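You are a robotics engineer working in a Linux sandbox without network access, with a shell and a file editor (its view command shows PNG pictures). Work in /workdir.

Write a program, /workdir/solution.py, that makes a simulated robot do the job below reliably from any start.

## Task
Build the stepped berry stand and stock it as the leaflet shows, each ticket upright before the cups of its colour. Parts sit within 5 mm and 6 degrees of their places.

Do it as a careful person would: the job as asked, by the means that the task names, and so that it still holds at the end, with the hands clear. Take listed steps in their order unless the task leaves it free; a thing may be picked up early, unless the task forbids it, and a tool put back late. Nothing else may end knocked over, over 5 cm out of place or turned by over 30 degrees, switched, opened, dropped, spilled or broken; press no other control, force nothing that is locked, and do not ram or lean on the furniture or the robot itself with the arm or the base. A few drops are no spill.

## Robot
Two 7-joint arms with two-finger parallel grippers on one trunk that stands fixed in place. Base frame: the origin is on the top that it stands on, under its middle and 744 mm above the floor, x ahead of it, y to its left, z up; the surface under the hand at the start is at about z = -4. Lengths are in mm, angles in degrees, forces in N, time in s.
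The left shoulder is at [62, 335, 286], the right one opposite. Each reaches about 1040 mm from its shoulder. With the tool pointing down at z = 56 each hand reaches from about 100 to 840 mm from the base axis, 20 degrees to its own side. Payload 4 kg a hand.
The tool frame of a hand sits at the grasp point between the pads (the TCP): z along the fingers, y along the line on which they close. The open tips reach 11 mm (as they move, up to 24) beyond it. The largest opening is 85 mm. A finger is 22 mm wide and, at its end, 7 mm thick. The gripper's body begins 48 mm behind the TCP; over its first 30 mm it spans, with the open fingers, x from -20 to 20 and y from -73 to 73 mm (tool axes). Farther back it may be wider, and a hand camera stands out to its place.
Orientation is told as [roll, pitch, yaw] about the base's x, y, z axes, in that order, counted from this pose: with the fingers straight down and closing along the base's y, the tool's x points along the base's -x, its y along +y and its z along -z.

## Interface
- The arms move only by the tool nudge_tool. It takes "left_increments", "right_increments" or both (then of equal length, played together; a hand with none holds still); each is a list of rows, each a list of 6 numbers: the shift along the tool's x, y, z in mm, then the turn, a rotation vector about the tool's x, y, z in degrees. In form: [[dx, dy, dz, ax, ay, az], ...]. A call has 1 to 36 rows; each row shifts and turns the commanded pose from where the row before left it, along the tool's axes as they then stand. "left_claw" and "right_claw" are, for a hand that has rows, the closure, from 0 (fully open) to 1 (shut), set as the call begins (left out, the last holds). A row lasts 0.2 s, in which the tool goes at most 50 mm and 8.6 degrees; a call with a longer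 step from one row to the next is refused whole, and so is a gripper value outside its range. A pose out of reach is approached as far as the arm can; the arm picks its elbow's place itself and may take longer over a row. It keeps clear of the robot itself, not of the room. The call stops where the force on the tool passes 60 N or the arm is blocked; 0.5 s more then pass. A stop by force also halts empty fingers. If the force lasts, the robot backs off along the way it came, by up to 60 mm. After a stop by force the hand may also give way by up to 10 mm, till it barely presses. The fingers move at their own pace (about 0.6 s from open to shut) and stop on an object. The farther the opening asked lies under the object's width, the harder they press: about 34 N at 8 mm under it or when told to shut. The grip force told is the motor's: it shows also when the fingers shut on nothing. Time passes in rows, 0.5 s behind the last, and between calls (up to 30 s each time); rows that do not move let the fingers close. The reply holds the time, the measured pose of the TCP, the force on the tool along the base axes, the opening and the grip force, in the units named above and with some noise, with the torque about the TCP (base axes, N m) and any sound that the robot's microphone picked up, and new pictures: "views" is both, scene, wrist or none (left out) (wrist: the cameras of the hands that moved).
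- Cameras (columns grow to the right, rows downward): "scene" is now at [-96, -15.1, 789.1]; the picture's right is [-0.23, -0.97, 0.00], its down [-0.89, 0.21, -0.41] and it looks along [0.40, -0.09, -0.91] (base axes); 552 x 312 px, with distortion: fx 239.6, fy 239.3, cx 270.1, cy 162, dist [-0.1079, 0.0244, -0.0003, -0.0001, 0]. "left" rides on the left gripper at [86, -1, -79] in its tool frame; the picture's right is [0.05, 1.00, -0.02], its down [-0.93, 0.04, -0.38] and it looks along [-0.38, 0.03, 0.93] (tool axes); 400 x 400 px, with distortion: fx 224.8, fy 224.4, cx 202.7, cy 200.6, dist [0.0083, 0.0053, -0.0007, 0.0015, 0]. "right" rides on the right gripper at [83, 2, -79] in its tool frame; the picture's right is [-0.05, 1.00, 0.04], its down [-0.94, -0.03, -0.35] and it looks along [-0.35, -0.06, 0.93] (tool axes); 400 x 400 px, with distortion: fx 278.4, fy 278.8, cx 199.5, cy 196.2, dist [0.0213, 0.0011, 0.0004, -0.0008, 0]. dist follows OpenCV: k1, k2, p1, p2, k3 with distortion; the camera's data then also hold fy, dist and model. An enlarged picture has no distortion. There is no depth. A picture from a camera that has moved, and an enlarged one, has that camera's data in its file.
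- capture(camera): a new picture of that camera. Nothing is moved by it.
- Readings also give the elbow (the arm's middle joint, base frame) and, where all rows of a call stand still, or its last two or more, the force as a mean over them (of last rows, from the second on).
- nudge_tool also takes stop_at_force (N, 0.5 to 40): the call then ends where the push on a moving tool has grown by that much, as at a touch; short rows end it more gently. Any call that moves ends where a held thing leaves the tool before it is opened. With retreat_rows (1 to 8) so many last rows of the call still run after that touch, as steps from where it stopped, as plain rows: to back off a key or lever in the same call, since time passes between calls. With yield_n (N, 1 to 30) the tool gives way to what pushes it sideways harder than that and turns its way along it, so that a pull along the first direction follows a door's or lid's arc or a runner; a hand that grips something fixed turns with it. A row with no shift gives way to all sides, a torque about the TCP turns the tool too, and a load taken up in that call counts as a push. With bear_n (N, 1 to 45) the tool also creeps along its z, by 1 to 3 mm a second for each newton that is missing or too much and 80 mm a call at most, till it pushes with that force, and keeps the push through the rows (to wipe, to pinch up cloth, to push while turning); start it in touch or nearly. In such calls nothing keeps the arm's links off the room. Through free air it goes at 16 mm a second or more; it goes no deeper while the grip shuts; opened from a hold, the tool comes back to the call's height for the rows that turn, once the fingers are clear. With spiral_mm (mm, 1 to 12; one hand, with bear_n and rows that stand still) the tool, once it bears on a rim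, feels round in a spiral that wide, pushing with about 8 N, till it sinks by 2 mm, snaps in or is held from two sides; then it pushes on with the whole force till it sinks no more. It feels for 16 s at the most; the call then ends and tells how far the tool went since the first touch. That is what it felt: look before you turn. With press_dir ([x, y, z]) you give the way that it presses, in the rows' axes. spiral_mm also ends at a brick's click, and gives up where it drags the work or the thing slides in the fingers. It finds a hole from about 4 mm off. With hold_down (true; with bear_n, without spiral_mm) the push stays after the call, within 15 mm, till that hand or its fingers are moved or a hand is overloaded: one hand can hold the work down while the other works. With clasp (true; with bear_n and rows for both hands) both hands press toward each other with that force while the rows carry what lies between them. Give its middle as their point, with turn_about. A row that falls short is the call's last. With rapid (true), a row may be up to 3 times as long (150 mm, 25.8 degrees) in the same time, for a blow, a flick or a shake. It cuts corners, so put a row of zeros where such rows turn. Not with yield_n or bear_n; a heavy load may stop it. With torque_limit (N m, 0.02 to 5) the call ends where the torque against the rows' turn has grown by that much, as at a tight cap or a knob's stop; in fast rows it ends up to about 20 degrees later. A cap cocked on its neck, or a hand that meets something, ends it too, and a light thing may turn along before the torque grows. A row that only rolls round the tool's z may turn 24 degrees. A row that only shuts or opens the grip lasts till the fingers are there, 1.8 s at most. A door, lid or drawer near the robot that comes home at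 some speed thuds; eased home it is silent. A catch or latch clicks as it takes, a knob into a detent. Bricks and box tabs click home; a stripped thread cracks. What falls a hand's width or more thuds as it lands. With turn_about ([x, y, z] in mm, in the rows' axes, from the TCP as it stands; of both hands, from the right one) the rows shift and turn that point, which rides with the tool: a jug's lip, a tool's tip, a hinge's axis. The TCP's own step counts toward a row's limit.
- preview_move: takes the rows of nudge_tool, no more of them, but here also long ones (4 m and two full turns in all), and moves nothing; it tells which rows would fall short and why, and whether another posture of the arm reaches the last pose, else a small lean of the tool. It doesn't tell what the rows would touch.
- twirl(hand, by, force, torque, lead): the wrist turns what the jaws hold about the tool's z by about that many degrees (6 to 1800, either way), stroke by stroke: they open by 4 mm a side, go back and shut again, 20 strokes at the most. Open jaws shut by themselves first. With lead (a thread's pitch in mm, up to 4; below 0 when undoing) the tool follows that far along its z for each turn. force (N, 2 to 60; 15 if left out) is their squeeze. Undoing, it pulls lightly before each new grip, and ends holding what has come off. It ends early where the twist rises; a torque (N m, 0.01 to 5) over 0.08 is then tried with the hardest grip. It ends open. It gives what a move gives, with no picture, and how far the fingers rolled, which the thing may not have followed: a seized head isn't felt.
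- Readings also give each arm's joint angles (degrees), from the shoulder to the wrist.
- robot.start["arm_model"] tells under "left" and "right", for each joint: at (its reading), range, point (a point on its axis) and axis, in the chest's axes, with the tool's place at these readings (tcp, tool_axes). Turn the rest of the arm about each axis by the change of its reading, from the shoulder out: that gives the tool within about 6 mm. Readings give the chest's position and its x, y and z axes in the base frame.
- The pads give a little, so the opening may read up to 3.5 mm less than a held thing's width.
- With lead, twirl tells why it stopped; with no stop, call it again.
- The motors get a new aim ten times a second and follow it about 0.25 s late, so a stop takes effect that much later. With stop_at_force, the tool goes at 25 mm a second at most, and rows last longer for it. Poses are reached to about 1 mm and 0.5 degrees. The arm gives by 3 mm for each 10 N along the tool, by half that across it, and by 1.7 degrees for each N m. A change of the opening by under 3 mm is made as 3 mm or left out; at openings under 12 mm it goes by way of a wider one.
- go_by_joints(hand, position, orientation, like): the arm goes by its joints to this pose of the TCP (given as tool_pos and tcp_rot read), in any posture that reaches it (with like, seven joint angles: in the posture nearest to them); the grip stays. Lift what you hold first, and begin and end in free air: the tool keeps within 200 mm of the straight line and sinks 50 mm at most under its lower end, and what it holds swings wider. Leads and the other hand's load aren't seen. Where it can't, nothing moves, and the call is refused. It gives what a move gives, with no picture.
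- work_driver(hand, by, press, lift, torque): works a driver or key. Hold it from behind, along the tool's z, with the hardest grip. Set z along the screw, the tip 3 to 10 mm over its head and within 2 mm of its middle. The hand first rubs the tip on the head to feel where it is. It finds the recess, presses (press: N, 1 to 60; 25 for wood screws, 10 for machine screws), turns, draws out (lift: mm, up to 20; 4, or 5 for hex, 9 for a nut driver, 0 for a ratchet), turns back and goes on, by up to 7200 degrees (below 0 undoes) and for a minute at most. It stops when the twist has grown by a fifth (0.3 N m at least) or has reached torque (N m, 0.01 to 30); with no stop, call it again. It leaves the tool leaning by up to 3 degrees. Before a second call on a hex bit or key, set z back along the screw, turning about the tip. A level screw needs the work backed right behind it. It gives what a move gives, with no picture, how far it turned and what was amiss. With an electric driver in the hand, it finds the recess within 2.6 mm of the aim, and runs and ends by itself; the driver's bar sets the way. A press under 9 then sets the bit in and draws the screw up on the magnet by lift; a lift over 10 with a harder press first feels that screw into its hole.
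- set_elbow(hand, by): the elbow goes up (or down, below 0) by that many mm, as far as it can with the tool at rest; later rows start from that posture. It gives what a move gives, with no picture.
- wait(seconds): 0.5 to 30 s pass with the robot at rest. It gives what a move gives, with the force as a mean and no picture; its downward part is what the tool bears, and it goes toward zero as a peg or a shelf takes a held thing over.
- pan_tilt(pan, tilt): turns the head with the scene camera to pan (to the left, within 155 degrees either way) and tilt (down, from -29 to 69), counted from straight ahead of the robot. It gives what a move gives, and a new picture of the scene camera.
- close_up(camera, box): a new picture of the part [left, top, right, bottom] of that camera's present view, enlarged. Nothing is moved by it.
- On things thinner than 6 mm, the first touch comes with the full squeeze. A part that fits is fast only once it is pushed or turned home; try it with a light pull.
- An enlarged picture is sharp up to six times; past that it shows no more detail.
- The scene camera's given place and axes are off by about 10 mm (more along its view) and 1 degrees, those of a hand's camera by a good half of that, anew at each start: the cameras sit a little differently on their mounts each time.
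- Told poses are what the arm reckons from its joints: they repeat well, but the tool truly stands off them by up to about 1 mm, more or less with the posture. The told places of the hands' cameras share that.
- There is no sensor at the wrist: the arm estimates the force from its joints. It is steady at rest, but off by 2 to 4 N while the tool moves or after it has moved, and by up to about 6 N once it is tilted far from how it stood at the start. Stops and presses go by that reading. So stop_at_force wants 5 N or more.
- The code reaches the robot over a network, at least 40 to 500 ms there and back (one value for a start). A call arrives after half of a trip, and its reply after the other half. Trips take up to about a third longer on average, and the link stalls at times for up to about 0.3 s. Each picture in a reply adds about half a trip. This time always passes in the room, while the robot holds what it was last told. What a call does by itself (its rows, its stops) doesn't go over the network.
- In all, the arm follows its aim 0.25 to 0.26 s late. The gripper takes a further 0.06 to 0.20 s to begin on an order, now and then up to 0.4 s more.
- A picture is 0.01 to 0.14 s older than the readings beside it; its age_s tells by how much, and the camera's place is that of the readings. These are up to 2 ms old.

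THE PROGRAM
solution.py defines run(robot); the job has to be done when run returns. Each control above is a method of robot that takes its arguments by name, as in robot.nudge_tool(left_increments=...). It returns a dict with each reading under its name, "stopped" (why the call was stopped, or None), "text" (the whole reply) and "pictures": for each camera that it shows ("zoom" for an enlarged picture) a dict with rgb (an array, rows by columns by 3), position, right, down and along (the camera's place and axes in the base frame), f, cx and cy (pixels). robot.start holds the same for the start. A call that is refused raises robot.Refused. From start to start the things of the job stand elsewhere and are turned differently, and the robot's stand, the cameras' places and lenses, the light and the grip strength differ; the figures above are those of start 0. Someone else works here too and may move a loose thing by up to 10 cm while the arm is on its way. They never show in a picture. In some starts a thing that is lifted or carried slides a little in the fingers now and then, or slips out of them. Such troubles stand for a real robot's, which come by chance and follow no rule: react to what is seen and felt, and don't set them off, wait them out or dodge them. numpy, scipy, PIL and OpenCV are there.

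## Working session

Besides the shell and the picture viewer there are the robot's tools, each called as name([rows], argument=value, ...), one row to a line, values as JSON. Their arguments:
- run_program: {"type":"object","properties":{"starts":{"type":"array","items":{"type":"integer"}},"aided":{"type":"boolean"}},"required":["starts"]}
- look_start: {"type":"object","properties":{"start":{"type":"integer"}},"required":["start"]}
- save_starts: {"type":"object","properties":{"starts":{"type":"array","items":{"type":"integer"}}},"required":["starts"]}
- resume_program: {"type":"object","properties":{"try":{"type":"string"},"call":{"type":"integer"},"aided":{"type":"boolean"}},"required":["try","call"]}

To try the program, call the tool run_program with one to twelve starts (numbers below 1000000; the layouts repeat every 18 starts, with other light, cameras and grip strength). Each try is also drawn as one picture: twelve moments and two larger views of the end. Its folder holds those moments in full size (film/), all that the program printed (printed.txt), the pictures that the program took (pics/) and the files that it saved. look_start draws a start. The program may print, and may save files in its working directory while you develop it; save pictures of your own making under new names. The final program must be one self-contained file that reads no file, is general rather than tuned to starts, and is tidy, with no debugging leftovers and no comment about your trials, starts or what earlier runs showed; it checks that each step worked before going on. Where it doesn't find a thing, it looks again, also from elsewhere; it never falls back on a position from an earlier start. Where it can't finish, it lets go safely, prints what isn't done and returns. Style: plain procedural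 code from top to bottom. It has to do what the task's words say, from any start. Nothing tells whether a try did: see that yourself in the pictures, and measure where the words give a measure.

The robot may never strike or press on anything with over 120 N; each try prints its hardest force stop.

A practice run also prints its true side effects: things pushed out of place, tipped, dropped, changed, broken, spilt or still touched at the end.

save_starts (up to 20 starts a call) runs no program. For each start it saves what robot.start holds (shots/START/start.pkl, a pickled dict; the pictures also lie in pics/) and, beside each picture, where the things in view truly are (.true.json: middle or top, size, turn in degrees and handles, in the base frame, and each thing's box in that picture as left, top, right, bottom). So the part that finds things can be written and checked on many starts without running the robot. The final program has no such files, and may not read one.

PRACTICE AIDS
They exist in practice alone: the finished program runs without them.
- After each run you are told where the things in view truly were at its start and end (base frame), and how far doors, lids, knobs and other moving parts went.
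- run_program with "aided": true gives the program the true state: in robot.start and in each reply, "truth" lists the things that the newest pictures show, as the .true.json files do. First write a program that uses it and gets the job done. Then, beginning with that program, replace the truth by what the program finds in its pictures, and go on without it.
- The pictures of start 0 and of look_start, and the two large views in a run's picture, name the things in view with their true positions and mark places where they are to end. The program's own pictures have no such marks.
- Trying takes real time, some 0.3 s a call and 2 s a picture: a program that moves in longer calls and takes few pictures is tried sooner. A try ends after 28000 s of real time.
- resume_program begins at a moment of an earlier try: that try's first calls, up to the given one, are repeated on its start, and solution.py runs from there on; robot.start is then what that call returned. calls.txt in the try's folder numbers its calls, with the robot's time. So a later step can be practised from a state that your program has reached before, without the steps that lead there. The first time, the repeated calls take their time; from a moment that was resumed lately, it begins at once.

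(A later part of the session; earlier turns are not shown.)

```bash
cd /workdir && cat src/72_check.py src/78_recover.py src/80_world.py
```

```text
# ---------------------------------------------------------------- checking by sight

def seated(w):
    return [thing for thing in w.things if thing.seat is not None]


def loose(w):
    return [thing for thing in w.things[1:] if thing.seat is None]


def lose(w, thing):
    thing.last_seen, thing.pose, thing.seat = middle_of(w, thing, thing.pose), None, None


def whole_stand(w):
    """The plinth and all that sits on it as one thing."""
    edges, core = [w.plinth.edges], [w.plinth.core]
    for part in seated(w):
        seat = sized(np.eye(4), 1 / w.scale) @ sized(part.seat, w.scale)
        edges.append(moved_edges(part.edges, seat))
        core.append(moved(part.blocks, seat))
    return varied(w.plinth, edges=np.vstack(edges), core=np.vstack(core))


def set_base(w, base, pose):
    """Notes a new place of the plinth, with all that sits on it, or of a slot of the rack."""
    base.pose = shift(*pose[:2, 3], base.pose[2, 3]) @ turn(Z, yaw_of(pose))
    for thing in seated(w):
        thing.pose = w.plinth.pose @ thing.seat


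def overview(w):
    return snap_at(w, "scene", apply(w.plinth.pose, np.vstack([oblong(0, 0, z, 340, 290) for z in (0, 130)])))


def check_base(w, view, base):
    """Updates the place of the stand or of a slot from a close view; returns the share of its outline that was seen."""
    pose, support = refine(varied(w, things=loose(w)), [view], whole_stand(w) if base is w.plinth else base, base.pose,
                           [3, 3, 0.3, 0.01, 0.01, 1], [8, 5, 3, 2, 2])
    print("  stand", d6(base.pose, pose)[[0, 1, 2, 5]], round(support, 2))  # DEV
    if support < 0.25 or gap(pose, base.pose)[0] > 5:
        return 0.0
    set_base(w, base, pose)
    return support


def watch_stand(w, close):
    """Makes sure with the scene camera and a close view that the stand has not been moved."""
    view, stand, world = overview(w), whole_stand(w), varied(w, things=loose(w))
    pose, support = refine(world, [view], stand, stand.pose, [8, 8, 0.1, 0.01, 0.01, 3], [14, 12, 8, 5, 3, 2, 2])
    seen = support > 0.55 and len(visible_edges(world, view, stand, pose)) > 60
    print("  watch", d6(w.plinth.pose, pose)[[0, 1, 5]], round(support, 2), len(visible_edges(world, view, stand, pose)))  # DEV
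    if seen and gap(pose, stand.pose)[0] > 3:
        set_base(w, w.plinth, pose)
    if check_base(w, close, w.plinth) < 0.55 and not seen:
        w.stand_lost = True
        raise Trouble("the stand is not seen where it was")


def check_loose(w, view, thing):
    """Updates the place of a thing that is about to be taken."""
    before = thing.pose
    pose, support = locate(w, view, thing, [3, 3, 0.3, 0.1, 0.1, 0.01 if thing.kind == "cup" and tilt_of(before) < 10 else 2])
    print("  loose", d6(before, pose)[[0, 1, 2, 5]], round(support, 2))  # DEV
    if support > TRUST[thing.kind]:
        thing.pose = pose
    elif not find_upright(w, view, thing, (before[:3, 3], 130)):
        lose(w, thing)
    if thing.pose is None or gap(before, thing.pose)[0] > 7:
        raise Trouble(f"the {thing.name} is not where it was")


def check_lean(w, thing):
    """Measures how a thing that was put into a wide groove has come to lean."""
    views = close_views(w, middle_of(w, thing, thing.pose), 250, ALL_ROUND)
    if views:
        thing.pose = best_match(w, views, thing, thing.pose @ turn(X, np.arange(-40, 41, 10)), ANYHOW)[0]
        print("  LEAN", tilt_of(thing.pose))  # DEV


def check_neighbours(w, view, thing, point):
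    """Updates the places of the other loose things round the point, as far as the view shows them well."""
    for other in loose(w):
        if other is thing or other.pose is None:
            continue
        spots = apply(sized(other.pose, w.scale), other.spots)
        shown = open_to(w, view, spots) & ~hidden(spots, eye_of(w, view), part_blocks(w, [other]), 0)
        if shown.mean() < 0.8 or length(spots - point).min() > 180:
            continue
        before = other.pose
        pose, trust = best_match(w, [view], other, [before], [4, 4, 0.1, 0.1, 0.1, 2])
        if trust > TRUST[other.kind]:
            other.pose = pose
        elif not find_upright(w, view, other, (before[:3, 3], 130)) and painted(w, view, other, before) < 0.5:
            lose(w, other)
        if other.pose is None or gap(before, other.pose)[0] > 7:
            raise Trouble(f"the {other.name} has been moved")


def check_seat(w, views, thing):
    """Tells whether a part sits where it belongs; if not, it counts as lost."""
    shown = sum(len(visible_edges(w, view, thing, thing.pose)) for view in views)
    pose, support = refine(w, views, thing, thing.pose, [2, 2, 2, 2, 2, 2], [8, 5, 3, 2, 2])
    distance, angle = misfit(thing, pose, thing.pose)
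    print("  seat", thing.name, d6(thing.pose, pose), round(support, 2), shown)  # DEV
    if shown > 11 * len(views) and (support < 0.35 or distance > 4.5 or angle > 5.5):
        lose(w, thing)
    return thing.seat is not None


# ---------------------------------------------------------------- watching what the fingers hold

def texture(view):
    logs = np.log(view.image + 12)
    return np.tanh((cv2.GaussianBlur(logs, (0, 0), 1.5) - cv2.GaussianBlur(logs, (0, 0), 5)) / 0.08)


def imprint(w, view, cup):
    """Points on the near side of a cup and the pattern that they show."""
    heights = np.r_[np.arange(4, 46, 3), np.arange(46, 62)]
    radii = np.interp(heights, [0, CUP.rim, 55, 62], [CUP.foot_radius, CUP.neck_radius, 16, 0])
    points = np.vstack([circle(0, 0, z, radius, int(2.5 * radius)) for z, radius in zip(heights, radii)]) * w.scale
    eye = apply(inverse(cup.pose), eye_of(w, view))
    points = points[(unit(points - np.minimum(points[:, 2:] + 2, 35) * Z) * unit(eye - points)).sum(1) > 0.2]
    return points, sample(texture(view), project(lens_of(w, view) @ cup.pose, points)).ravel()


def track_cup(w, view, tool, grasp, swing):
    """The slid and swung pose in which a held cup shows its imprint best, and how well it does."""
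    pose, (points, pattern) = tool @ grasp.hold, grasp.imprint
    pivot = shift(*apply(pose, CUP.rim * w.scale * Z)) @ turn(Z, bearing(*tool[:2, 1]) - 90)
    image, slide = texture(view), np.zeros(3)
    for ranges in ((np.arange(-6, 7, 2), np.arange(-12, 21, 1.5), swing + np.arange(-18, 19, 3)), 3 * [np.arange(-1.5, 1.6, 0.5)]):
        slides = slide + np.stack(np.meshgrid(*ranges), -1).reshape(-1, 3)
        poses = turn(Y, slides[:, 2])
        poses[:, 0, 3], poses[:, 2, 3] = slides[:, 0], -slides[:, 1]
        poses = pivot @ poses @ inverse(pivot) @ pose
        match = np.concatenate([unit(sample(image, project(lens_of(w, view) @ some, points)).reshape(len(some), -1)) @ unit(pattern)
                                for some in np.array_split(poses, 10)])
        best = np.argmax(match - np.abs(slides) @ [0.02, 0.005, 0.005])
        slide = slides[best]
    return poses[best], match[best]


def ends_in_place(w, view, thing, pose):
    """Tells whether the edges across a thin part are where the pose puts them; seen edge-on, they alone betray a slide."""
    edges = visible_edges(w, view, thing, pose)
    edges = edges[np.abs(edges[:, 4]) > 0.9]
    if len(edges) < 2:
        return True
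    offset, strength = find_steps(view, *edge_pixels(lens_of(w, view) @ sized(pose, w.scale), edges), edges[:, 12:], 14)
    return strength @ (np.abs(offset) < 3.2) > 0.4 * (strength + 0.01).sum()


def track_board(w, view, tool, grasp, thing):
    """The pose of a held flat part; notes in the grasp when it has slid."""
    axes = shift(*-tool[:3, 3]) @ tool
    steady, support = refine(w, [view], thing, tool @ grasp.hold, [0.4, 0.8, 0.3, 0.3, 0.15, 0.3], [3, 2, 2], axes)
    print("  board", round(support, 2), end="")  # DEV
    if grasp.edge_on:
        grasp.slid |= grasp.false_alarms < 2 and not ends_in_place(w, view, thing, steady)
        print(" SLID" * bool(grasp.slid), end="")  # DEV
        grasp.evidence += support ** 4
        grasp.hold = between(grasp.hold, inverse(tool) @ steady, support ** 4 / grasp.evidence)
        return tool @ grasp.hold
    slid, better = locate(w, view, thing, [3, 0.8, 3, 0.4, 4, 0.4], axes)
    if better < 0.4 or better < support + 0.05 or gap(slid, steady)[0] < 2.5 and support > 0.65:
        return steady
    print(" SLID", round(better, 2), end="")  # DEV
    grasp.hold = inverse(tool) @ slid
    return slid


def feels_load(w, hand):
    return w.reading[hand + "_width"] > 1.5 and grip_force(w, hand) > 0.2


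def check_hold(w, hand):
    """Updates how the thing sits in the fingers; returns the view."""
    view, thing, grasp = snap(w, hand), w.held[hand], w.grasp[hand]
    tool, pose = tool_of(w, hand), thing.pose
    if thing.kind == "cup":
        found, match = track_cup(w, view, tool, grasp, 0)
        if match < 0.45:
            found, match = max((track_cup(w, view, tool, grasp, swing) for swing in (0, -33, 33)), key=lambda pair: pair[1])
        print("  match", round(match, 2), end="")  # DEV
        pose = found if match > 0.33 else pose if feels_load(w, hand) else None
    else:
        pose = track_board(w, view, tool, grasp, thing) if feels_load(w, hand) else None
    if pose is None:
        w.held[hand] = None
        lose(w, thing)
        lost(w, hand)  # DEV
        raise Trouble(f"the {thing.name} slipped out")
    print("  held", d6(tool, pose @ inverse(w.hold[hand])), w.reading[hand + "_width"], w.reading[hand + "_grip_force"])  # DEV
    thing.pose, w.hold[hand] = pose, inverse(tool) @ pose
    return view


def measure_slide(w, hand):
    """Shows the scene camera the face of a part that the hand's camera sees edge-on, to measure how it is held."""
    thing, grasp, side = w.held[hand], w.grasp[hand], np.sign(w.arms[hand].shoulder[1])
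    back_off(w, hand)
    visit(w, hand, np.array([shift(*place) @ turn(Z, bearing(*(w.head[:2, 3] - place[:2])) - 90) @ turn(X, 35) @ turn(Z, spin) @ DOWN
                             for place in grid([240, 0], [421, 241], 60, [240, 300]) * [1, side, 1] for spin in (0, 180)]))
    close, tool = check_hold(w, hand), tool_of(w, hand)
    face, axes = snap_at(w, "scene", apply(thing.pose, thing.edges[:, :3] * 1.5 - 15 * Z)), shift(*-tool[:3, 3]) @ tool
    pose, support = locate(w, face, thing, [8, 0.5, 8, 0.3, 10, 0.3], axes)
    print("  MEASURE", d6(tool, pose @ inverse(w.hold[hand])), round(support, 2), end="")  # DEV
    if support > 0.5:
        pose = refine(w, [face, close], thing, pose, [3, 0.5, 3, 0.3, 3, 0.3], [6, 4, 3, 2, 2], axes)[0]
        pose = refine(w, [close], thing, pose, [2, 0.8, 0.2, 0.3, 0.1, 0.3], [5, 3, 2, 2], axes)[0]
        print("", d6(tool, pose @ inverse(w.hold[hand])))  # DEV
    if support > 0.5 and max(gap(pose, thing.pose)) > 1:
        thing.pose, grasp.evidence = pose, 0.2
        w.hold[hand] = grasp.hold = inverse(tool) @ pose
    else:
        grasp.false_alarms += 1
    grasp.slid = False


# ---------------------------------------------------------------- after a mishap

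def clear_hand(w, hand):
    """Raises the hand and parks it, unless it still holds something."""
    try:
        back_off(w, hand)
        if w.held[hand]:
            check_hold(w, hand)
    except Trouble as trouble:
        print(f"On raising the {hand} hand: {trouble}.")
    if not w.held[hand]:
        travel(w, hand, PARKED)
        set_fingers(w, hand, 85)


def clear_hands(w):
    for hand in HANDS:
        clear_hand(w, hand)


def find_stand(w):
    for hand in HANDS:
        travel(w, hand, ALOFT if w.held[hand] else PARKED)
    stand = whole_stand(w)
    if not find_upright(varied(w, things=loose(w)), panorama(w), stand, (stand.pose[:3, 3], 130)):
        raise Trouble("the stand was not found again")
    set_base(w, w.plinth, stand.pose)
    w.stand_lost = False


def sightings(w, near):
    """Views in which to seek a lost thing, each with the part of the table to search: near the point, then everywhere."""
    near = np.r_[near[:2], w.table]
    yield snap_at(w, "scene", near + circle(0, 0, 0, 190)), (near, 170)
    for view in close_views(w, near, 400, [(None, 10)]):
        yield view, (near, 200)
    whole = panorama(w)
    yield whole, None
    for point in patrol(w, whole, near):
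        for view in close_views(w, point, 460, [(None, 0)]):
            yield view, None


def examine(w, thing, pose):
    """Looks from close by and from several sides at what seems to be the lost thing; tells whether it is."""
    thing.pose, middle = pose, middle_of(w, thing, pose)
    views = close_views(w, middle, 250 if thing.colour else 340, ALL_ROUND)
    thing.pose = None
    if not views:
        return False
    pose, trust = match_fallen(w, views, thing, (middle, 80))
    if thing.rack is not None and length(thing.rack[:3, 3] - middle) < 100:
        racked = best_match(w, views, varied(thing, sunk=RACK.depth), [thing.rack], [5, 2, 0.5, 2, 0.1, 1])
        if racked[1] > max(trust - 0.03, FOUND[thing.kind]):
            (pose, trust), thing.sunk = racked, RACK.depth
    print("  EXAMINE", thing.name, pose is not None and (middle_of(w, thing, pose), round(tilt_of(pose))), round(trust, 2))  # DEV
    if trust > FOUND[thing.kind]:
        thing.pose = lettering_up(w, views[0], thing, pose) if thing.kind == "ticket" and tilt_of(pose) > 20 else pose
    return thing.pose is not None


def find_lost(w, thing):
    """Looks for a thing until it is found or the whole table has been seen."""
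    for view, around in sightings(w, 300 * X if thing.last_seen is None else thing.last_seen):
        if thing.sunk:
            if find_upright(w, view, thing, around):
                return
        else:
            pose, trust = match_fallen(w, [view], thing, around)
            print("  SEEK", thing.name, view.camera, pose is not None and (middle_of(w, thing, pose), round(tilt_of(pose))), round(trust, 2))  # DEV
            if trust > 0.8 * FOUND[thing.kind] and examine(w, thing, pose):
                return


def recover(w, name):
    """Finds again what has gone astray; a part that turns out to sit in an open seat stays there."""
    if w.stand_lost:
        find_stand(w)
    for thing in loose(w):
        if thing.pose is None and (thing.last_seen is not None or thing.name == name) and not any(w.held.values()):
            find_lost(w, thing)
            if thing.pose is None:
                thing.last_seen, thing.sunk = None, 0
                continue
            for wanted, seat in open_steps(w):
                if wanted == thing.name and max(misfit(thing, thing.pose, w.plinth.pose @ seat)) < 4:
                    thing.seat = seat


def inspect_stand(w):
    """Looks from several sides whether the parts that bear nothing still sit where they belong."""
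    views = close_views(w, apply(w.plinth.pose, 60 * Z), 360, [(-70, -10), (0, 20), (70, -10)])
    for view in views:
        check_base(w, view, w.plinth)
    parts = seated(w)
    for thing in parts:
        if thing.colour or not any(other.kind == {"side": "tread", "tread": "cup"}[thing.kind] for other in parts):
            if not check_seat(w, views, thing):
                print(f"The {thing.name} has left its seat.")
    clear_hands(w)


# ---------------------------------------------------------------- the job

def new_world(robot):
    start = robot.start
    w = SimpleNamespace(robot=robot, reading=start, arms={hand: read_arm(start, hand) for hand in HANDS},
                        head=camera_pose(start["pictures"]["scene"]), balance=dict.fromkeys(CAMERAS, np.ones(3)),
                        held=dict.fromkeys(HANDS), hold={}, grasp={}, strength=0.0, stand_lost=False,
                        random=np.random.default_rng(0))
    w.cameras = {camera: {**picture, "rgb": None, "size": np.array(picture["rgb"].shape[1::-1])}
                 for camera, picture in start["pictures"].items()}
    w.mount = {hand: inverse(tool_of(w, hand)) @ camera_pose(start["pictures"][hand]) for hand in HANDS}
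    return w


def open_steps(w):
    """Names and seats of the parts that the stand still lacks, in the leaflet's order."""
    p = PLINTH
    rows = [(p.groove_y + (i - 1) * SIDE.run, p.groove_floor + SIDE.low + i * SIDE.rise) for i in range(3)]
    steps = [("side", (i * p.groove_x, p.groove_y, p.groove_floor), 90) for i in (-1, 1)]
    steps += [("tread", (0, y, z), 0) for y, z in rows]
    steps += [(f"{colour} cup", (i * TREAD.pitch, y, z + TREAD.pocket_floor), 0)
              for i, colour in enumerate(w.columns, -1) for y, z in rows]
    steps += [(f"{colour} ticket", (i * p.pitch, p.rail_y, p.slot_floor), 0) for i, colour in enumerate(w.columns, -1)]
    steps = [(name, shift(*w.scale * np.array(place)) @ turn(Z, yaw)) for name, place, yaw in steps]
    return [(name, seat) for name, seat in steps if not any(gap(seat, thing.seat)[0] < 1 for thing in seated(w))]


def do_step(w, name, seat):
    hand = next((hand for hand in HANDS if w.held[hand]), None) or fetch(w, name, seat)
    thing = w.held[hand]
    thing.seat = insert(w, hand, w.plinth, seat)
    view = snap(w, hand)
    check_base(w, view, w.plinth)
    if not check_seat(w, [view], thing):
        raise Trouble(f"the {thing.name} is not in its seat")


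def build(w):
    """Works through the steps, trying each again after a mishap; tells whether the stand passed the last look."""
    failures, most_seated = 0, 0
    while failures < 10:
        checkpoint(w)  # DEV
        try:
            if failures:
                clear_hands(w)
                for hand in HANDS:
                    if w.held[hand] and failures > 1 and not w.stand_lost:
                        set_aside(w, hand)
                if failures % 3 == 0 and seated(w) and not any(w.held.values()) and not w.stand_lost:
                    inspect_stand(w)
            if open_steps(w):
                recover(w, open_steps(w)[0][0])
            if open_steps(w):
                do_step(w, *open_steps(w)[0])
            else:
                inspect_stand(w)
                if not open_steps(w):
                    return True
                failures += 1
        except Trouble as trouble:
            print(f"TROUBLE: {trouble}.")
            failures += 1
        if len(seated(w)) > most_seated:
            failures, most_seated = 0, len(seated(w))
    return False


def give_up(w):
    """Puts down what the hands hold, if need be on whatever is below, and takes the hands away."""
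    for hand in HANDS:
        for way in (set_aside, lower_here, clear_hand):
            try:
                if w.held[hand] or way is clear_hand:
                    way(w, hand)
            except Trouble as trouble:
                print(f"On freeing the {hand} hand: {trouble}.")


def run(robot):
    w = new_world(robot)
    if not survey(w):
        give_up(w)
        print("Not done: nothing has been built, because the table could not be surveyed.")
    elif build(w):
        print("The stand is built and stocked.")
    else:
        give_up(w)
        print("Not done:", ", ".join(name for name, _ in open_steps(w)) or "the last look at the stand")
```

```bash
cd /workdir; cat dev/x_truth.py dev/x_cup2.py dev/quiet.py
```

```text
COL={'cran':'red','blue':'blue','goos':'green'}
def from_truth(t):
    k=t['name'].split()[-1]
    return new_thing(k,shift(*t['centre'][:2],t['foot_top_z'][0])@turn(Z,t['yaw']),COL.get(t['name'][:4]))
def truth_world(robot):
    w = new_world(robot); begin_afresh(w); w.room = {}
    tr = robot.start['truth']
    w.things = [from_truth(t) for t in tr]
    w.plinth = w.things[0]
    w.table = w.plinth.pose[2, 3]
    w.scale = max(tr[0]['size']) / 288
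    w.room['x'] = block([560, -900, 0], [900, 900, 280])
    return w
def true_of(w, hand, thing):
    tr = call(w, 'capture', camera=hand)['truth']
    return min((t for t in tr if t['name'].endswith(thing.kind)), key=lambda t: length(np.array(t['centre'][:2]) - thing.pose[:2, 3]))
PLAN = [(20, [3.0]), (8, [3.0]), (20, [4.2]), (8, [4.2]), (8, [1.2, 1.8, 2.4, 2.4, 2.4, 2.4, 2.4, 2.4]), (20, [1.2, 1.8, 2.4, 2.4, 2.4, 2.4, 2.4, 2.4]), (20, [6.0]), (8, [6.0]), (14, [3.0])]
def run(robot):
    w = truth_world(robot)
    cups = [t for t in w.things if t.kind == 'cup']
    w.room['y'] = block([-500, min(t.pose[1, 3] for t in w.things) - 110, 0], [900, -1500, 1280])
    w.room['x'] = block([640, -900, 0], [900, 900, 280]); w.room['l'] = block([545, -280, 0], [900, 300, 280])
    def sf(hand, o, n=3):
        return nudge(w, hand, np.zeros((n, 6)), o)
    def force(hand):
        return np.mean([call(w, 'wait', seconds=0.5)[hand + '_grip_force'] for _ in range(5)])
    for h in HANDS:
        print('strength', nudge(w, h, np.zeros((12, 6)), 0)[h + '_grip_force'], end=' '); sf(h, 85)
    print([t.colour[0] for t in cups])
    i = 0
    for n, thing in enumerate(cups):
        try:
            depth, ks = PLAN[i]
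            s = w.scale
            g = new_grip(s * (CUP.rim - 1) * Z, 2 * s * CUP.rim_radius, depth, np.eye(4), 0, 0)
            opts = [(best_approach(w, h, thing, thing.pose @ likenesses(thing) @ g.pose, g.width + 15, True), h) for h in HANDS]
            (c, tool, joints), hand = min(opts, key=lambda o: o[0][0])
            if tool is None: continue
            travel(w, other_hand(hand), PARKED); travel(w, hand, joints)
            glide(w, hand, tool @ shift(z=-50), 10, g.width + 15)
            t = true_of(w, hand, thing)
            if length(tool[:2, 3] - t['centre'][:2]) < 3 and not feel(w, hand, tool, 5):
                z0 = t['centre'][2]
                i += 1
                out = []
                for k in ks:
                    sf(hand, g.width - k + max(3.6, k + 0.5))
                    r = sf(hand, g.width - k)
                    o = '%.1f:%.1f/%.1f' % (k, r[hand + '_width'] - g.width, force(hand))
                    nudge(w, hand, [[0, 0, -6, 0, 0, 0]] * 2 + [[0] * 6] * 8)
                    t = true_of(w, hand, thing)
                    out.append(o + '^%d/%.1f y%d' % (t['centre'][2] - z0, force(hand), t['yaw']))
                    glide(w, hand, tool, 4)
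                print(t['name'].split()[0] + str([c for c in cups if c.colour == thing.colour].index(thing) if False else sum(c.colour == thing.colour for c in cups[:n])), hand[0], 'depth', depth, '  '.join(out))
            sf(hand, g.width + 15)
            glide(w, hand, tool @ shift(z=-HOVER), 20)
        except Trouble as t:
            print('T', t)
import builtins, pickle, time
_W = []
def print(*a, **k):
    with open('log.txt', 'a') as f:
        builtins.print(*a, file=f, **k)
np.set_printoptions(precision=2, suppress=True, linewidth=200)
_snap, _call, _N, _C = snap, call, [0], [0]
TRUTH = {}
def call(w, control, **a):
    _C[0] += 1
    r = _call(w, control, **a)
    if r.get('truth'): TRUTH['last'] = r['truth']
    if r.get('stopped'): print('   [%d] %s stopped: %s' % (_C[0], control, r['stopped'][:90]))
    if control != 'close_up' and ('sound' in r['text'] or 'hear' in r['text']): print('   [%d] SOUND' % _C[0], [l for l in r['text'].split('\n') if 'sound' in l or 'hear' in l])
    return r
def state(w):
    d = {k: v for k, v in vars(w).items() if k != 'robot'}
    d['reading'] = {k: v for k, v in w.reading.items() if k != 'pictures'}
    return d
def snap(w, camera, box=None):
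    v = _snap(w, camera, box)
    d = state(w)
    d['things'] = [SimpleNamespace(**{k: x for k, x in vars(t).items() if k not in ('edges', 'spots', 'core', 'blocks')}) for t in w.things]
    d['held'] = {h: next((i for i, t in enumerate(w.things) if t is w.held[h]), None) for h in HANDS}
    d.pop('plinth'); d.pop('steps', None)
    pickle.dump(({**vars(v), 'image': cv2.imencode('.png', np.clip(v.image, 0, 255).astype(np.uint8))[1]}, d), open('v%04d.pkl' % _C[0], 'wb'))
    return v
def checkpoint(w):
    pickle.dump(state(w), open('w%04d.pkl' % _C[0], 'wb'))
    print('== call', _C[0], 'clock', w.reading['clock'], 'cpu', round(time.process_time()))
def d6(a, b):
    e = inverse(a) @ b
    return np.r_[e[:3, 3], rotation_vector(e)]

_glide = glide
def glide(w, hand, goal, *a, **k):
    j0, t0 = joints_of(w, hand), tool_of(w, hand)
    try:
        return _glide(w, hand, goal, *a, **k)
    except Trouble:
        print('   GLIDE', _C[0], 'wanted', d6(t0, goal), 'miss', d6(goal, tool_of(w, hand)), j0, joints_of(w, hand), w.reading['text'].split('\n')[0][:200])
        raise

def lost(w, hand):
    snap(w, 'scene')
    print('LOST', [(t['name'], t['centre'], t['tilt']) for t in call(w, 'capture', camera='scene').get('truth', []) if t['tilt']])
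```

```bash
cd /workdir && ls runs/037_start79 | grep -v '^v0' | head -20; cat runs/037_start79/log.txt | cut -c1-400; echo; cat runs/037_start73/log.txt | cut -c1-400; echo; cat runs/037_start79/printed.txt | head -20; head -30 runs/037_start79/calls.txt | cut -c1-200
```

```text
calls.txt
film
film.png
log.txt
pics
printed.txt
solution.py
strength 73.3 strength 73.3 ['r', 'r', 'r', 'b', 'b', 'b', 'g', 'g']
cranberry0 l depth 20 3.0:-2.4/1.3^12/1.0 y75
cranberry1 l depth 8 3.0:-2.4/1.0^0/0.9 y-84
cranberry2 l depth 20 4.2:-5.4/5.0^11/4.7 y169
blueberry2 l depth 8 4.2:-3.2/2.3^11/2.0 y99
   [135] nudge_tool stopped: stopped in row 3 (right hand): the held thing left the tool; the commanded pose is now the
gooseberry0 r depth 8 1.2:-0.8/0.2^5/0.6 y-50  1.8:-1.6/1.0^7/0.7 y-50  2.4:-1.6/0.1^0/0.1 y-50  2.4:-1.6/0.1^0/0.1 y-50  2.4:-1.6/0.1^0/0.1 y-50  2.4:-2.4/0.2^0/0.1 y-50  2.4:-2.4/0.1^0/0.0 y-50  2.4:-2.4/0.1^0/0.1 y-50

strength 18.7 strength 19.6 ['r', 'r', 'r', 'b', 'b', 'b', 'g', 'g']
cranberry1 r depth 20 3.0:-1.9/1.5^12/1.6 y171
cranberry2 r depth 8 3.0:-1.5/3.1^12/2.9 y-173
REFUSED [-88.1  18.8 -37.9 123.2  17.2  43.    5.9] [  0. -22.   0.  80.   0.  65.   0.]
blueberry0 l depth 20 4.2:-1.9/4.0^12/3.8 y169
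blueberry1 r depth 8 4.2:-2.3/3.4^12/3.4 y-98
gooseberry0 r depth 8 1.2:-0.7/0.5^0/0.1 y-31  1.8:-1.1/1.1^0/0.0 y-36  2.4:-1.9/1.3^5/1.3 y-36  2.4:-1.9/0.5^0/0.2 y-36  2.4:-1.9/1.5^8/1.4 y-36  2.4:-1.9/0.7^0/0.4 y-36  2.4:-2.3/1.5^9/1.3 y-36  2.4:-1.9/0.8^0/0.3 y-36
REFUSED [ -8.5  22.3  -1.7 111.7   1.2  46.   47. ] [  0. -22.   0.  80.   0.  65.   0.]
T the left arm fell short

1 4.4 s nudge_tool
2 6.6 s nudge_tool
3 10.8 s nudge_tool
4 13.1 s nudge_tool
5 19.4 s go_by_joints
6 22.9 s go_by_joints
7 24.3 s wait
8 28.4 s go_by_joints
9 35.1 s go_by_joints
10 36.6 s wait
11 38.9 s nudge_tool
12 39.4 s capture
13 42.9 s nudge_tool
14 44.7 s nudge_tool
15 46.2 s nudge_tool
16 47.7 s wait
17 49.2 s wait
18 50.7 s wait
19 52.2 s wait
20 53.7 s wait
21 56.7 s nudge_tool
22 57.1 s capture
23 58.8 s wait
24 60.3 s wait
25 61.8 s wait
26 63.2 s wait
27 64.7 s wait
28 66.6 s nudge_tool
29 68.4 s nudge_tool
30 70.6 s nudge_tool
```

```bash
cd /workdir && grep -n -E "pinch|cup |stopped|TROUBLE|match" runs/035_start79/log.txt | sed 's/  */ /g' | cut -c1-130 | head -90
```

```text
4: tread 0.95 tread 0.94 tread 0.93 side 0.79 side 0.43 red cup 0.93 green cup 0.83 blue cup 0.88 red cup 0.92 green cup 0.69 blue
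98:red cup left cost 0.5 lean 0 [ 352.15 -293.26 -9.31]
102: pinch -2.4 -2.3
103: match 0.93 held [-0.03 0.01 5.5 -0. 0. 0. ] 48.9 0.5
104: [406] nudge_tool stopped: stopped in row 3 (left hand): the held thing left the tool; the commanded pose is now the 
105: pinch -5.9 -6.1
106:TROUBLE: the fingers did not get hold of the red cup.
108:red cup left cost 0.1 lean 0 [ 264.9 -328.73 -9.31]
112: pinch -1.7 -2.1
113: match 0.97 held [-0.01 -0. 5. 0. -0. 0. ] 49.1 0.4
114: pinch -2.4 -2.3
115: match 0.93 held [ 0.49 0.01 4.5 -0. -0. -0. ] 48.3 0.1
116: pinch -3.0 -3.1
117: match 0.89 held [-0.01 0.01 4. -0. 0. -0. ] 48.1 0.1
118: [791] nudge_tool stopped: stopped in row 3 (left hand): the held thing left the tool; the commanded pose is now the 
119: pinch -6.5 -6.4
120:TROUBLE: the fingers did not get hold of the red cup.
122:red cup left cost 0.1 lean 0 [177.26 -87.09 -9.28]
126: pinch -1.2 -0.7
127: match 0.95 held [-0.03 0. 5.5 0. 0. -0. ] 50.5 0.3
128: pinch -2.6 -2.3
129: match 0.95 held [-0.03 0.01 5. 0. 0. 0. ] 48.9 0.9
130: pinch -2.9 -4.5
131: match 0.96 held [ 0. -0. -0.5 -0. 0. 0. ] 46.7 2.4
132: match 0.89 held [-0. 0. -0.01 -0. -0.5 0. ] 46.7 1.9
133: match 0.72 held [ 0. 0. 0. 0. 0. -0.] 46.7 2.5
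136: match 0.72 held [ 0. 0. -0. -0. -0. 0.] 46.7 1.7
138: match 0.74 held [-0.01 -0.01 1. -0. -0. 0. ] 46.7 2.5
141: seat red cup [ 0.06 0.19 1.99 0.69 0.15 -0. ] 0.73 96
143:red cup right cost 1.2 lean 12 [ 354.14 -293.48 -9.17]
147: pinch -2.9 -2.9
148: match 0.88 held [ 1.27 -0.01 5.86 0. 0. -0. ] 48.3 0.4
149: [1330] nudge_tool stopped: stopped in row 3 (right hand): the held thing left the tool; the commanded pose is now the
150: pinch -6.4 -6.9
151:TROUBLE: the fingers did not get hold of the red cup.
153:red cup left cost 1.8 lean 12 [ 264.9 -329.18 -9.13]
155: red cup 0.47 loose [-0.28 -0.23 0. -0. ] 0.04
156: red cup 0.0TROUBLE: the red cup is not where it was.
158: SEEK red cup scene (array([ 219.6 , -393.72, 42.04]), 2) 0.95
159: EXAMINE red cup (array([ 226.35, -401.48, 26.96]), 0) 0.76
160:red cup right cost 5.1 lean 24 [ 226.36 -401.47 -9.2 ]
164: pinch -4.4 -4.5
165: match 0.77 held [2.27 0.04 5.01 0. 0. 0. ] 46.7 0.3
166: pinch -5.2 -5.3
167: match 0.8 held [ 2.27 0.04 5.01 0. -0.5 0. ] 45.9 0.2
168: [1837] nudge_tool stopped: stopped in row 3 (right hand): the held thing left the tool; the commanded pose is now the
169: pinch -8.6 -8.8
170:TROUBLE: the fingers did not get hold of the red cup.
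175: seat red cup [-1.28 1.13 -0.53 0.08 0.89 -0.06] 0.7 305
176:red cup left cost 5.3 lean 24 [ 225.52 -401.39 -9.19]
180: pinch -3.7 -4.0
181: match 0.93 held [-1.96 -0.04 5.69 0. -0. -0. ] 47.2 0.3
182: pinch -4.3 -3.7
183: match 0.91 held [-2.82 -0.04 6.41 -0. 0.5 0. ] 47.5 0.3
184: pinch -5.2 -5.3
185: [2256] nudge_tool stopped: stopped in row 7 (left hand): the held thing left the tool; the commanded pose is now the 
186: match 0.8 held [-1.47 -0.02 2.09 0. 0. 0. ] 45.9 0.6
187: pinch -5.5 -6.9
188: match 0.99 held [-0.4 -0.01 0.91 0. -0. -0. ] 44.3 4.2
189: match 0.97 held [ 0.41 0.01 -0.91 0. -0.5 -0. ] 44.3 4.0
190: match 0.61 held [ 0.45 0. 0.2 -0. 0.5 0. ] 44.3 4.0
193: match 0.68 held [-0.66 -0. 0.25 0. 0. -0. ] 44.3 3.5
195: [2302] nudge_tool stopped: stopped in row 6 (left hand): the force on the tool changed by as much as was asked; the c
196: match 0.55 held [ 1.11 0.03 -4.98 -0. 0. -0. ] 44.3 4.1
198: match 0.56 held [ 0.46 -0.04 0.2 -0. -0. 0. ] 44.0 4.3
200: [2309] nudge_tool stopped: stopped in row 7 (left hand): the held thing left the tool; the commanded pose is now the 
201: match 0.18 held [ 0. 0. -0. -0. -0. 0.] 46.7 0.1
204: seat red cup [-0.76 -0.46 -0.18 0.06 -0.11 0. ] 0.19 94
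205:TROUBLE: the red cup is not in its seat.
207: SEEK red cup scene (array([397.5 , 36.28, 62.68]), 73) 1.0
208: EXAMINE red cup (array([372.6 , 33.62, 98.56]), 72) 0.68
209:red cup right cost 4.1 lean 12 [ 351.97 -296. -8.98]
213: pinch -4.7 -4.8
214:TROUBLE: the fingers did not get hold of the red cup.
216:red cup left cost 4.0 lean 12 [ 351.19 -298.22 -9.06]
220: pinch -4.7 -4.8
221:TROUBLE: the fingers did not get hold of the red cup.
226: seat red cup [-1.98 1.01 -0.37 -0. 0.41 -0.06] 0.77 187
227:red cup left cost 6.2 lean 12 [ 351.74 -299.31 -9.08]
231: pinch -4.7 -5.3
232:TROUBLE: the fingers did not get hold of the red cup.
234:red cup right cost 5.7 lean 12 [ 353.11 -301.39 -9.12]
238: pinch -4.7 -5.3
239:TROUBLE: the fingers did not get hold of the red cup.
241:red cup right cost 6.8 lean 24 [ 352.62 -302.04 -9.21]
245: pinch -4.7 -4.8
246:TROUBLE: the fingers did not get hold of the red cup.
251: seat red cup [-1.98 0.97 -0.31 -0.14 0.47 -0.1 ] 0.74 187
252:red cup left cost 8.1 lean 12 [ 352.71 -302.74 -9.26]
256: pinch -4.7 -4.8
```

```bash
cd /workdir && for c in 406 791 1330 1837; do awk -v c=$c '$1>c-60 && $1<=c+8 {printf "%s ", ($4=="nudge_tool"?"N":($4=="wait"?"w":($4=="close_up"?"P":$4))); if($1==c) printf "<<BREAK "} END {print ""}' runs/035_start79/calls.txt; awk -v c=$c '$1>c-8 && $1<=c+8' runs/035_start79/calls.txt | tr '\n' ';' | cut -c1-700; echo; done; sed -n '120,142p' runs/037_start79/calls.txt | tr '\n' ';'
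```

```text
w w N N w w w w w w w w w w w w w w P N P N N N w w w w w w w N N w w w w w w w N N w w w w w w w N N w w w w w w w N N <<BREAK w w w w w w w N 
399 758.7 s wait;400 760.1 s wait;401 761.6 s wait;402 763.2 s wait;403 764.6 s wait;404 766.1 s wait;405 767.7 s nudge_tool;406 769.6 s nudge_tool;407 771.0 s wait;408 772.5 s wait;409 774.0 s wait;410 775.4 s wait;411 777.0 s wait;412 778.4 s wait;413 779.9 s wait;414 781.4 s nudge_tool;

w w N N w w w w w w w N N w w w w w w w w w w w w w w P N P N N N w w w w w w w N N w w w w w w w N N w w w w w w w N N <<BREAK w w N N w w N N 
784 1345.3 s wait;785 1346.7 s wait;786 1348.2 s wait;787 1349.7 s wait;788 1351.2 s wait;789 1352.6 s wait;790 1354.2 s nudge_tool;791 1356.2 s nudge_tool;792 1357.6 s wait;793 1359.1 s wait;794 1360.6 s nudge_tool;795 1362.2 s nudge_tool;796 1363.7 s wait;797 1365.3 s wait;798 1366.8 s nudge_tool;799 1368.4 s nudge_tool;

w w w w N N w w w w w w w N N w w w w w w w N N w w w w w w w N N w w w w w w w N N w w w w w w w N N w w w w w w w N N <<BREAK w w N N w w N N 
1323 2171.8 s wait;1324 2173.2 s wait;1325 2174.7 s wait;1326 2176.4 s wait;1327 2177.8 s wait;1328 2179.3 s wait;1329 2180.9 s nudge_tool;1330 2183.1 s nudge_tool;1331 2184.6 s wait;1332 2186.0 s wait;1333 2187.6 s nudge_tool;1334 2189.1 s nudge_tool;1335 2190.6 s wait;1336 2192.1 s wait;1337 2193.7 s nudge_tool;1338 2195.2 s nudge_tool;

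w w w w N N w w w w w w w N N w w w w w w w N N w w w w w w w N N w w w w w w w N N w w w w w w w N N w w w w w w w N N <<BREAK w w w w w w w N 
1830 2957.5 s wait;1831 2958.9 s wait;1832 2960.4 s wait;1833 2961.9 s wait;1834 2963.4 s wait;1835 2964.9 s wait;1836 2966.4 s nudge_tool;1837 2968.3 s nudge_tool;1838 2969.8 s wait;1839 2971.2 s wait;1840 2972.7 s wait;1841 2974.2 s wait;1842 2975.6 s wait;1843 2977.1 s wait;1844 2978.5 s wait;1845 2980.2 s nudge_tool;

120 236.2 s nudge_tool;121 237.8 s wait;122 239.3 s wait;123 240.7 s wait;124 242.2 s wait;125 243.7 s wait;126 246.6 s nudge_tool;127 247.1 s capture;128 248.8 s wait;129 250.3 s wait;130 251.8 s wait;131 253.2 s wait;132 254.7 s wait;133 256.7 s nudge_tool;134 258.3 s nudge_tool;135 260.1 s nudge_tool;136 261.6 s wait;137 263.0 s wait;138 264.5 s wait;139 266.0 s wait;140 267.4 s wait;141 270.4 s nudge_tool;142 270.9 s capture;
```

```bash
cd /workdir && cat src/70_plan.py; grep -n "def hand_blocks" -A22 src/*.py | cut -d- -f3- | cut -c1-170
```

```text
# ---------------------------------------------------------------- planning a transfer

def new_grip(point, width, depth, facing, lean, cost):
    """A way to hold a thing: the pads close on the point, and their tips reach the depth beyond it.

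    Unleaned, the hand comes down the z of the facing pose and closes along its y.
    """
    pose = shift(*point) @ facing @ turn(Y, lean) @ DOWN @ shift(z=depth - tip_reach(width))
    return SimpleNamespace(pose=pose, width=width, release=min(width + SLACK, 85), cost=cost + (lean / 16) ** 2)


def low_grip(point, width, above, facing, lean, cost):
    """A grip on a flat thing in which the tips stay just above the point on its underside."""
    return new_grip(point + (above + 11 * abs(np.sin(np.radians(lean)))) * facing[:3, 2], width, 0, facing, lean, cost)


def grips(w, thing):
    """The ways to hold the thing, cheapest first; the dearest ones serve when it has fallen over."""
    s, plain, leans = w.scale, np.eye(4), np.array([0, 12, -12, 24, -24, 36, -36, 48, -48])
    spins = turn(Z, [0, 180])
    if thing.kind == "cup":
        found = [new_grip(s * (CUP.rim - 1) * Z, 2 * s * CUP.rim_radius, depth, plain, lean, (20 - depth) / 3)
                 for depth in (20, 13) for lean in [*leans, 58, -58, 68, -68, 82, -82]]
    elif thing.kind == "side":
        found = [new_grip(s * np.array([6, 0, z]), s * SIDE.thickness, 14, spin, lean, (z - 50) / 20 + 3 * i)
                 for z in (50, 56) for i, spin in enumerate(spins) for lean in leans]
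        found += [low_grip(s * np.array([x, face * SIDE.thickness / 2, top / 2]), s * top, 1.5, turn(X, 90 * face) @ spin, lean, cost)
                  for x, top, cost in ((-12, SIDE.low + SIDE.rise, 10), (-40, SIDE.low, 14))
                  for face in (-1, 1) for spin in spins for lean in leans]
    elif thing.kind == "tread":
        found = [low_grip(x * X, s * TREAD.width, 2.5, plain, lean, abs(x) / 10 + abs(lean) / 12)
                 for x in (0, 25, -25, 50, -50, 75, -75, 100, -100) for lean in leans]
        found += [low_grip(s * np.array([x, 0, TREAD.height]), s * TREAD.width, 1.5, turn(X, 180), lean, 10 + abs(x) / 10)
                  for x in (0, 60) for lean in (0, 25, 45)]
        found += [new_grip(s * np.array([x, 14, TREAD.height / 2]), s * TREAD.height, 14, turn(X, -90) @ spin, lean, 10)
                  for x in (-37, 37) for spin in spins for lean in (0, 25, 45)]
    else:
        # A ticket is held by its faces, near the end that is farther from the camera, so that the knuckles pass between the cups.
        found = [new_grip([x * s, 0, s * TICKET.height - 5], s * TICKET.thickness, 7, plain, lean, abs(x - 17) / 10)
                 for x in (17, 22, 8, -17) for lean in leans]
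        flat, underside = turn(X, -90), -s * TICKET.thickness / 2
        found += [low_grip(np.array([0, underside, 27 * s]), s * TICKET.length, 0.7, flat @ turn(Z, -90) @ spin, lean, 30)
                  for spin in spins for lean in [*leans, 60]]
        found += [low_grip(np.array([0, underside, s * TICKET.height / 2]), s * TICKET.height, 0.7, flat @ spin, 0, 32)
                  for spin in spins]
    body, fitting = moved(thing.blocks, plain, s), []
    for grip in found:
        balls = beads(hand_blocks(grip.width)[:5], 8)
        if clearance(apply(grip.pose, balls[:, :3])[None], balls[:, 3], body)[0] > 3:
            fitting += [varied(grip, hand=hand, opening=min(grip.width + spare, 85), cost=grip.cost + 5 * i)
                        for i, spare in enumerate(SPARES) for hand in HANDS]
    return sorted(fitting, key=lambda grip: grip.cost)


def best_approach(w, hand, thing, tools, opening, picking):
    """Cost, tool pose and first posture of the best of several ways to pick or place the thing, the other arm being parked."""
    w = varied(w, reading={**w.reading, other_hand(hand) + "_joint angles": PARKED})
    balls, lowered = beads(hand_blocks(opening), 6), varied(w, table=w.table - 12)
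    back, up = tools @ shift(z=-HOVER if picking else -60), shift(z=LIFT) @ tools
    above = apply(tools, balls[:, :3])[..., 2] - balls[:, 3] - w.table
    # Only the finger tips may come close to the table, and a plan leaves room for a load that sits a little askew.
    room = (above[:, balls[:, 2] < -20].min(1) - 6 * (w.held[hand] is None)) * (above.min(1) > 0) * (tools[:, 2, 2] < 0)
    for poses in (tools, tools @ shift(z=-15), tools @ shift(z=-35), tools @ shift(z=-60), back, shift(z=LIFT / 2) @ tools, up):
        alive = room > 1
        if alive.any():
            room[alive] = np.minimum(room[alive], hand_room(lowered, hand, poses[alive], balls, [thing]))
    alive = room > 1
    if not alive.any():
        return np.inf, None, None
    paths = np.stack([back, (back + tools) / 2, tools, (tools + up) / 2, up], 1)[alive]
    joints, cost = best_postures(w, hand, paths if picking else paths[:, ::-1], [thing])
    cost += 6 * np.maximum(1 - room[alive] / 12, 0) ** 2 + (joints[:, 6] / 200) ** 2
    return cost.min(), tools[alive][cost.argmin()], joints[cost.argmin()]


def best_pick(w, thing, grip):
    return best_approach(w, grip.hand, thing, thing.pose @ likenesses(thing) @ grip.pose, grip.opening, True)


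def best_place(w, thing, grip, targets):
    return best_approach(w, grip.hand, thing, targets @ grip.pose, grip.release, False)


def plan_transfer(w, things, options, targets):
    """The thing and the grip with which one of the targets is reached most easily, or None."""
    best = None
    for grip in options:
        for thing in things:
            limit = best.cost if best else np.inf
            cost = grip.cost + thing.misses[grip.hand] * w.random.uniform(1, 4)
            cost += 0.5 * (np.abs(joints_of(w, other_hand(grip.hand)) - PARKED).max() > 10)
            if cost < limit:
                effort, tool, joints = best_pick(w, thing, grip)
                cost += effort
            if cost < limit:
                effort, end, _ = best_place(w, thing, grip, targets)
                cost += effort
            if cost < limit:
                best = SimpleNamespace(thing=thing, hand=grip.hand, grip=grip, cost=cost, tool=tool, joints=joints,
                                       target=end @ inverse(grip.pose))
    return best


def free_rests(w, thing, turned):
    """Poses in which the thing, so turned, can rest on a free part of the table: the best few for each direction."""
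    places = grid([120, -480], [600, 481], 30, w.table)
    blocks = np.vstack([surroundings(w, [thing])[1:], mast_blocks(), own_column(w, "left"), own_column(w, "right")])
    balls = beads(moved(thing.blocks, resting(w, thing, turned), w.scale), 20)
    rests = [np.empty((0, 4, 4))]
    for yaw in turn(Z, np.arange(0, 360, 30)):
        poses = np.array([shift(*place) for place in places]) @ yaw
        room = clearance(apply(poses, balls[:, :3]), balls[:, 3], blocks)
        best = np.argsort(length(places - 340 * X) / 15 - np.minimum(room, 55) + w.random.uniform(0, 8, len(room)))[:4]
        rests.append(poses[best[room[best] > 18]] @ resting(w, thing, turned))
    return np.concatenate(rests)


def free_slots(w, thing):
    """Poses in which the thing, if it is a ticket, can stand in the rack."""
    tickets = [other for other in w.things if other.kind == thing.kind == "ticket"]
    taken = [other.pose for other in tickets if other is not thing and other.pose is not None]
    return np.reshape([other.rack @ likenesses(thing) for other in tickets
                       if other.rack is not None and all(gap(other.rack, pose)[0] > 45 for pose in taken)], (-1, 4, 4))


def rest_choices(w, thing):
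    """Groups of poses in which the thing can be put down, the safest first: in a rack, upright, on end, as it lies."""
    if thing.kind == "ticket":
        yield free_slots(w, thing)
        yield np.reshape([side.rack @ shift(x) @ turn(X, lean) @ likenesses(thing) for side in w.things for x in (-60, 0, 60)
                          for lean in (-12, 12) if side.kind == "side" and side.rack is not None], (-1, 4, 4))
    for angle in {"side": (0, 90), "tread": (0, 90, -90)}.get(thing.kind, [0]):
        yield free_rests(w, thing, turn(Y, angle))
    lying = np.concatenate([turn(X, tilt) @ likenesses(thing) for tilt in LYING[thing.kind]])
    yield free_rests(w, thing, lying[np.argmax(lying[:, 2, :3] @ thing.pose[2, :3])])


def plan_relay(w, thing, options, goals):
    """A transfer of the thing to a rest from which it can be taken to a goal or at least to a safer rest; or None."""
    without = varied(w, things=[other for other in w.things if other is not thing])
    first = [grip for grip in options if best_pick(w, thing, grip)[0] < np.inf]
    final = [grip for grip in options if best_place(w, thing, grip, goals)[0] < np.inf]
    stages = [(final, goals)]
    for rests in rest_choices(w, thing) if first and final else ():
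        untried = rests
        for _ in range(8):
            plan = len(untried) and plan_transfer(w, [thing], first, untried)
            if not plan:
                break
            if any(plan_transfer(without, [varied(thing, pose=plan.target)], *stage) for stage in stages):
                return plan
            untried = untried[[max(gap(rest, plan.target)) > 20 for rest in untried]]
        if len(untried) and tilt_of(thing.pose) > 20:
            stages.append(([grip for grip in options if best_place(w, thing, grip, untried[:12])[0] < np.inf], untried))
    return None


src/20_shapes.py:196:def hand_blocks(opening):
    """Five blocks for the body and the camera, then those of the fingers."""
    tip, half = tip_reach(opening), opening / 2
    blocks = [block([-20, -64 - opening / 10, -105], [20, 64 + opening / 10, -56], 8),
              block([-38, -40, -200], [38, 40, -96], 20),
              block([-54, -17, -121], [-30, 17, -82]),
              block([64, -17, -116], [103, 17, -78], 8),
              block([36, -48, -170], [81, 48, -136], 6)]
    for sign in (-1, 1):
        blocks += [block([-11, sign * half, tip - 38], [11, sign * (half + 7), tip]),
                   block([-11, sign * half, tip - 40], [11, sign * (half + 13.5), tip - 6])]
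        root, knuckle, back, heel, crank = [1, sign, 1] * np.array([
            [0, 13, -77], [0, half + 8, tip - 45], [0, half + 9, tip - 14], [0, half + 26, tip - 51],
            [0, 55 + opening / 11, -63 - opening / 4]])
        for a, b, width in ((root, knuckle, 19.5), (knuckle, heel, 14), (back, heel, 14), (heel, crank, 16)):
            link = block([-width, -length(b - a) / 2 - 6, -6], [width, length(b - a) / 2 + 6, 6], 4)
            blocks.append(moved(link, shift(*(a + b) / 2) @ turn(X, bearing(*(b - a)[1:])))[0])
    return np.array(blocks)


def arm_blocks(w, hand):
    arm = w.arms[hand]
    tool, places, _ = (value[0] for value in chain(arm, w.reading[hand + "_joint angles"]))
```

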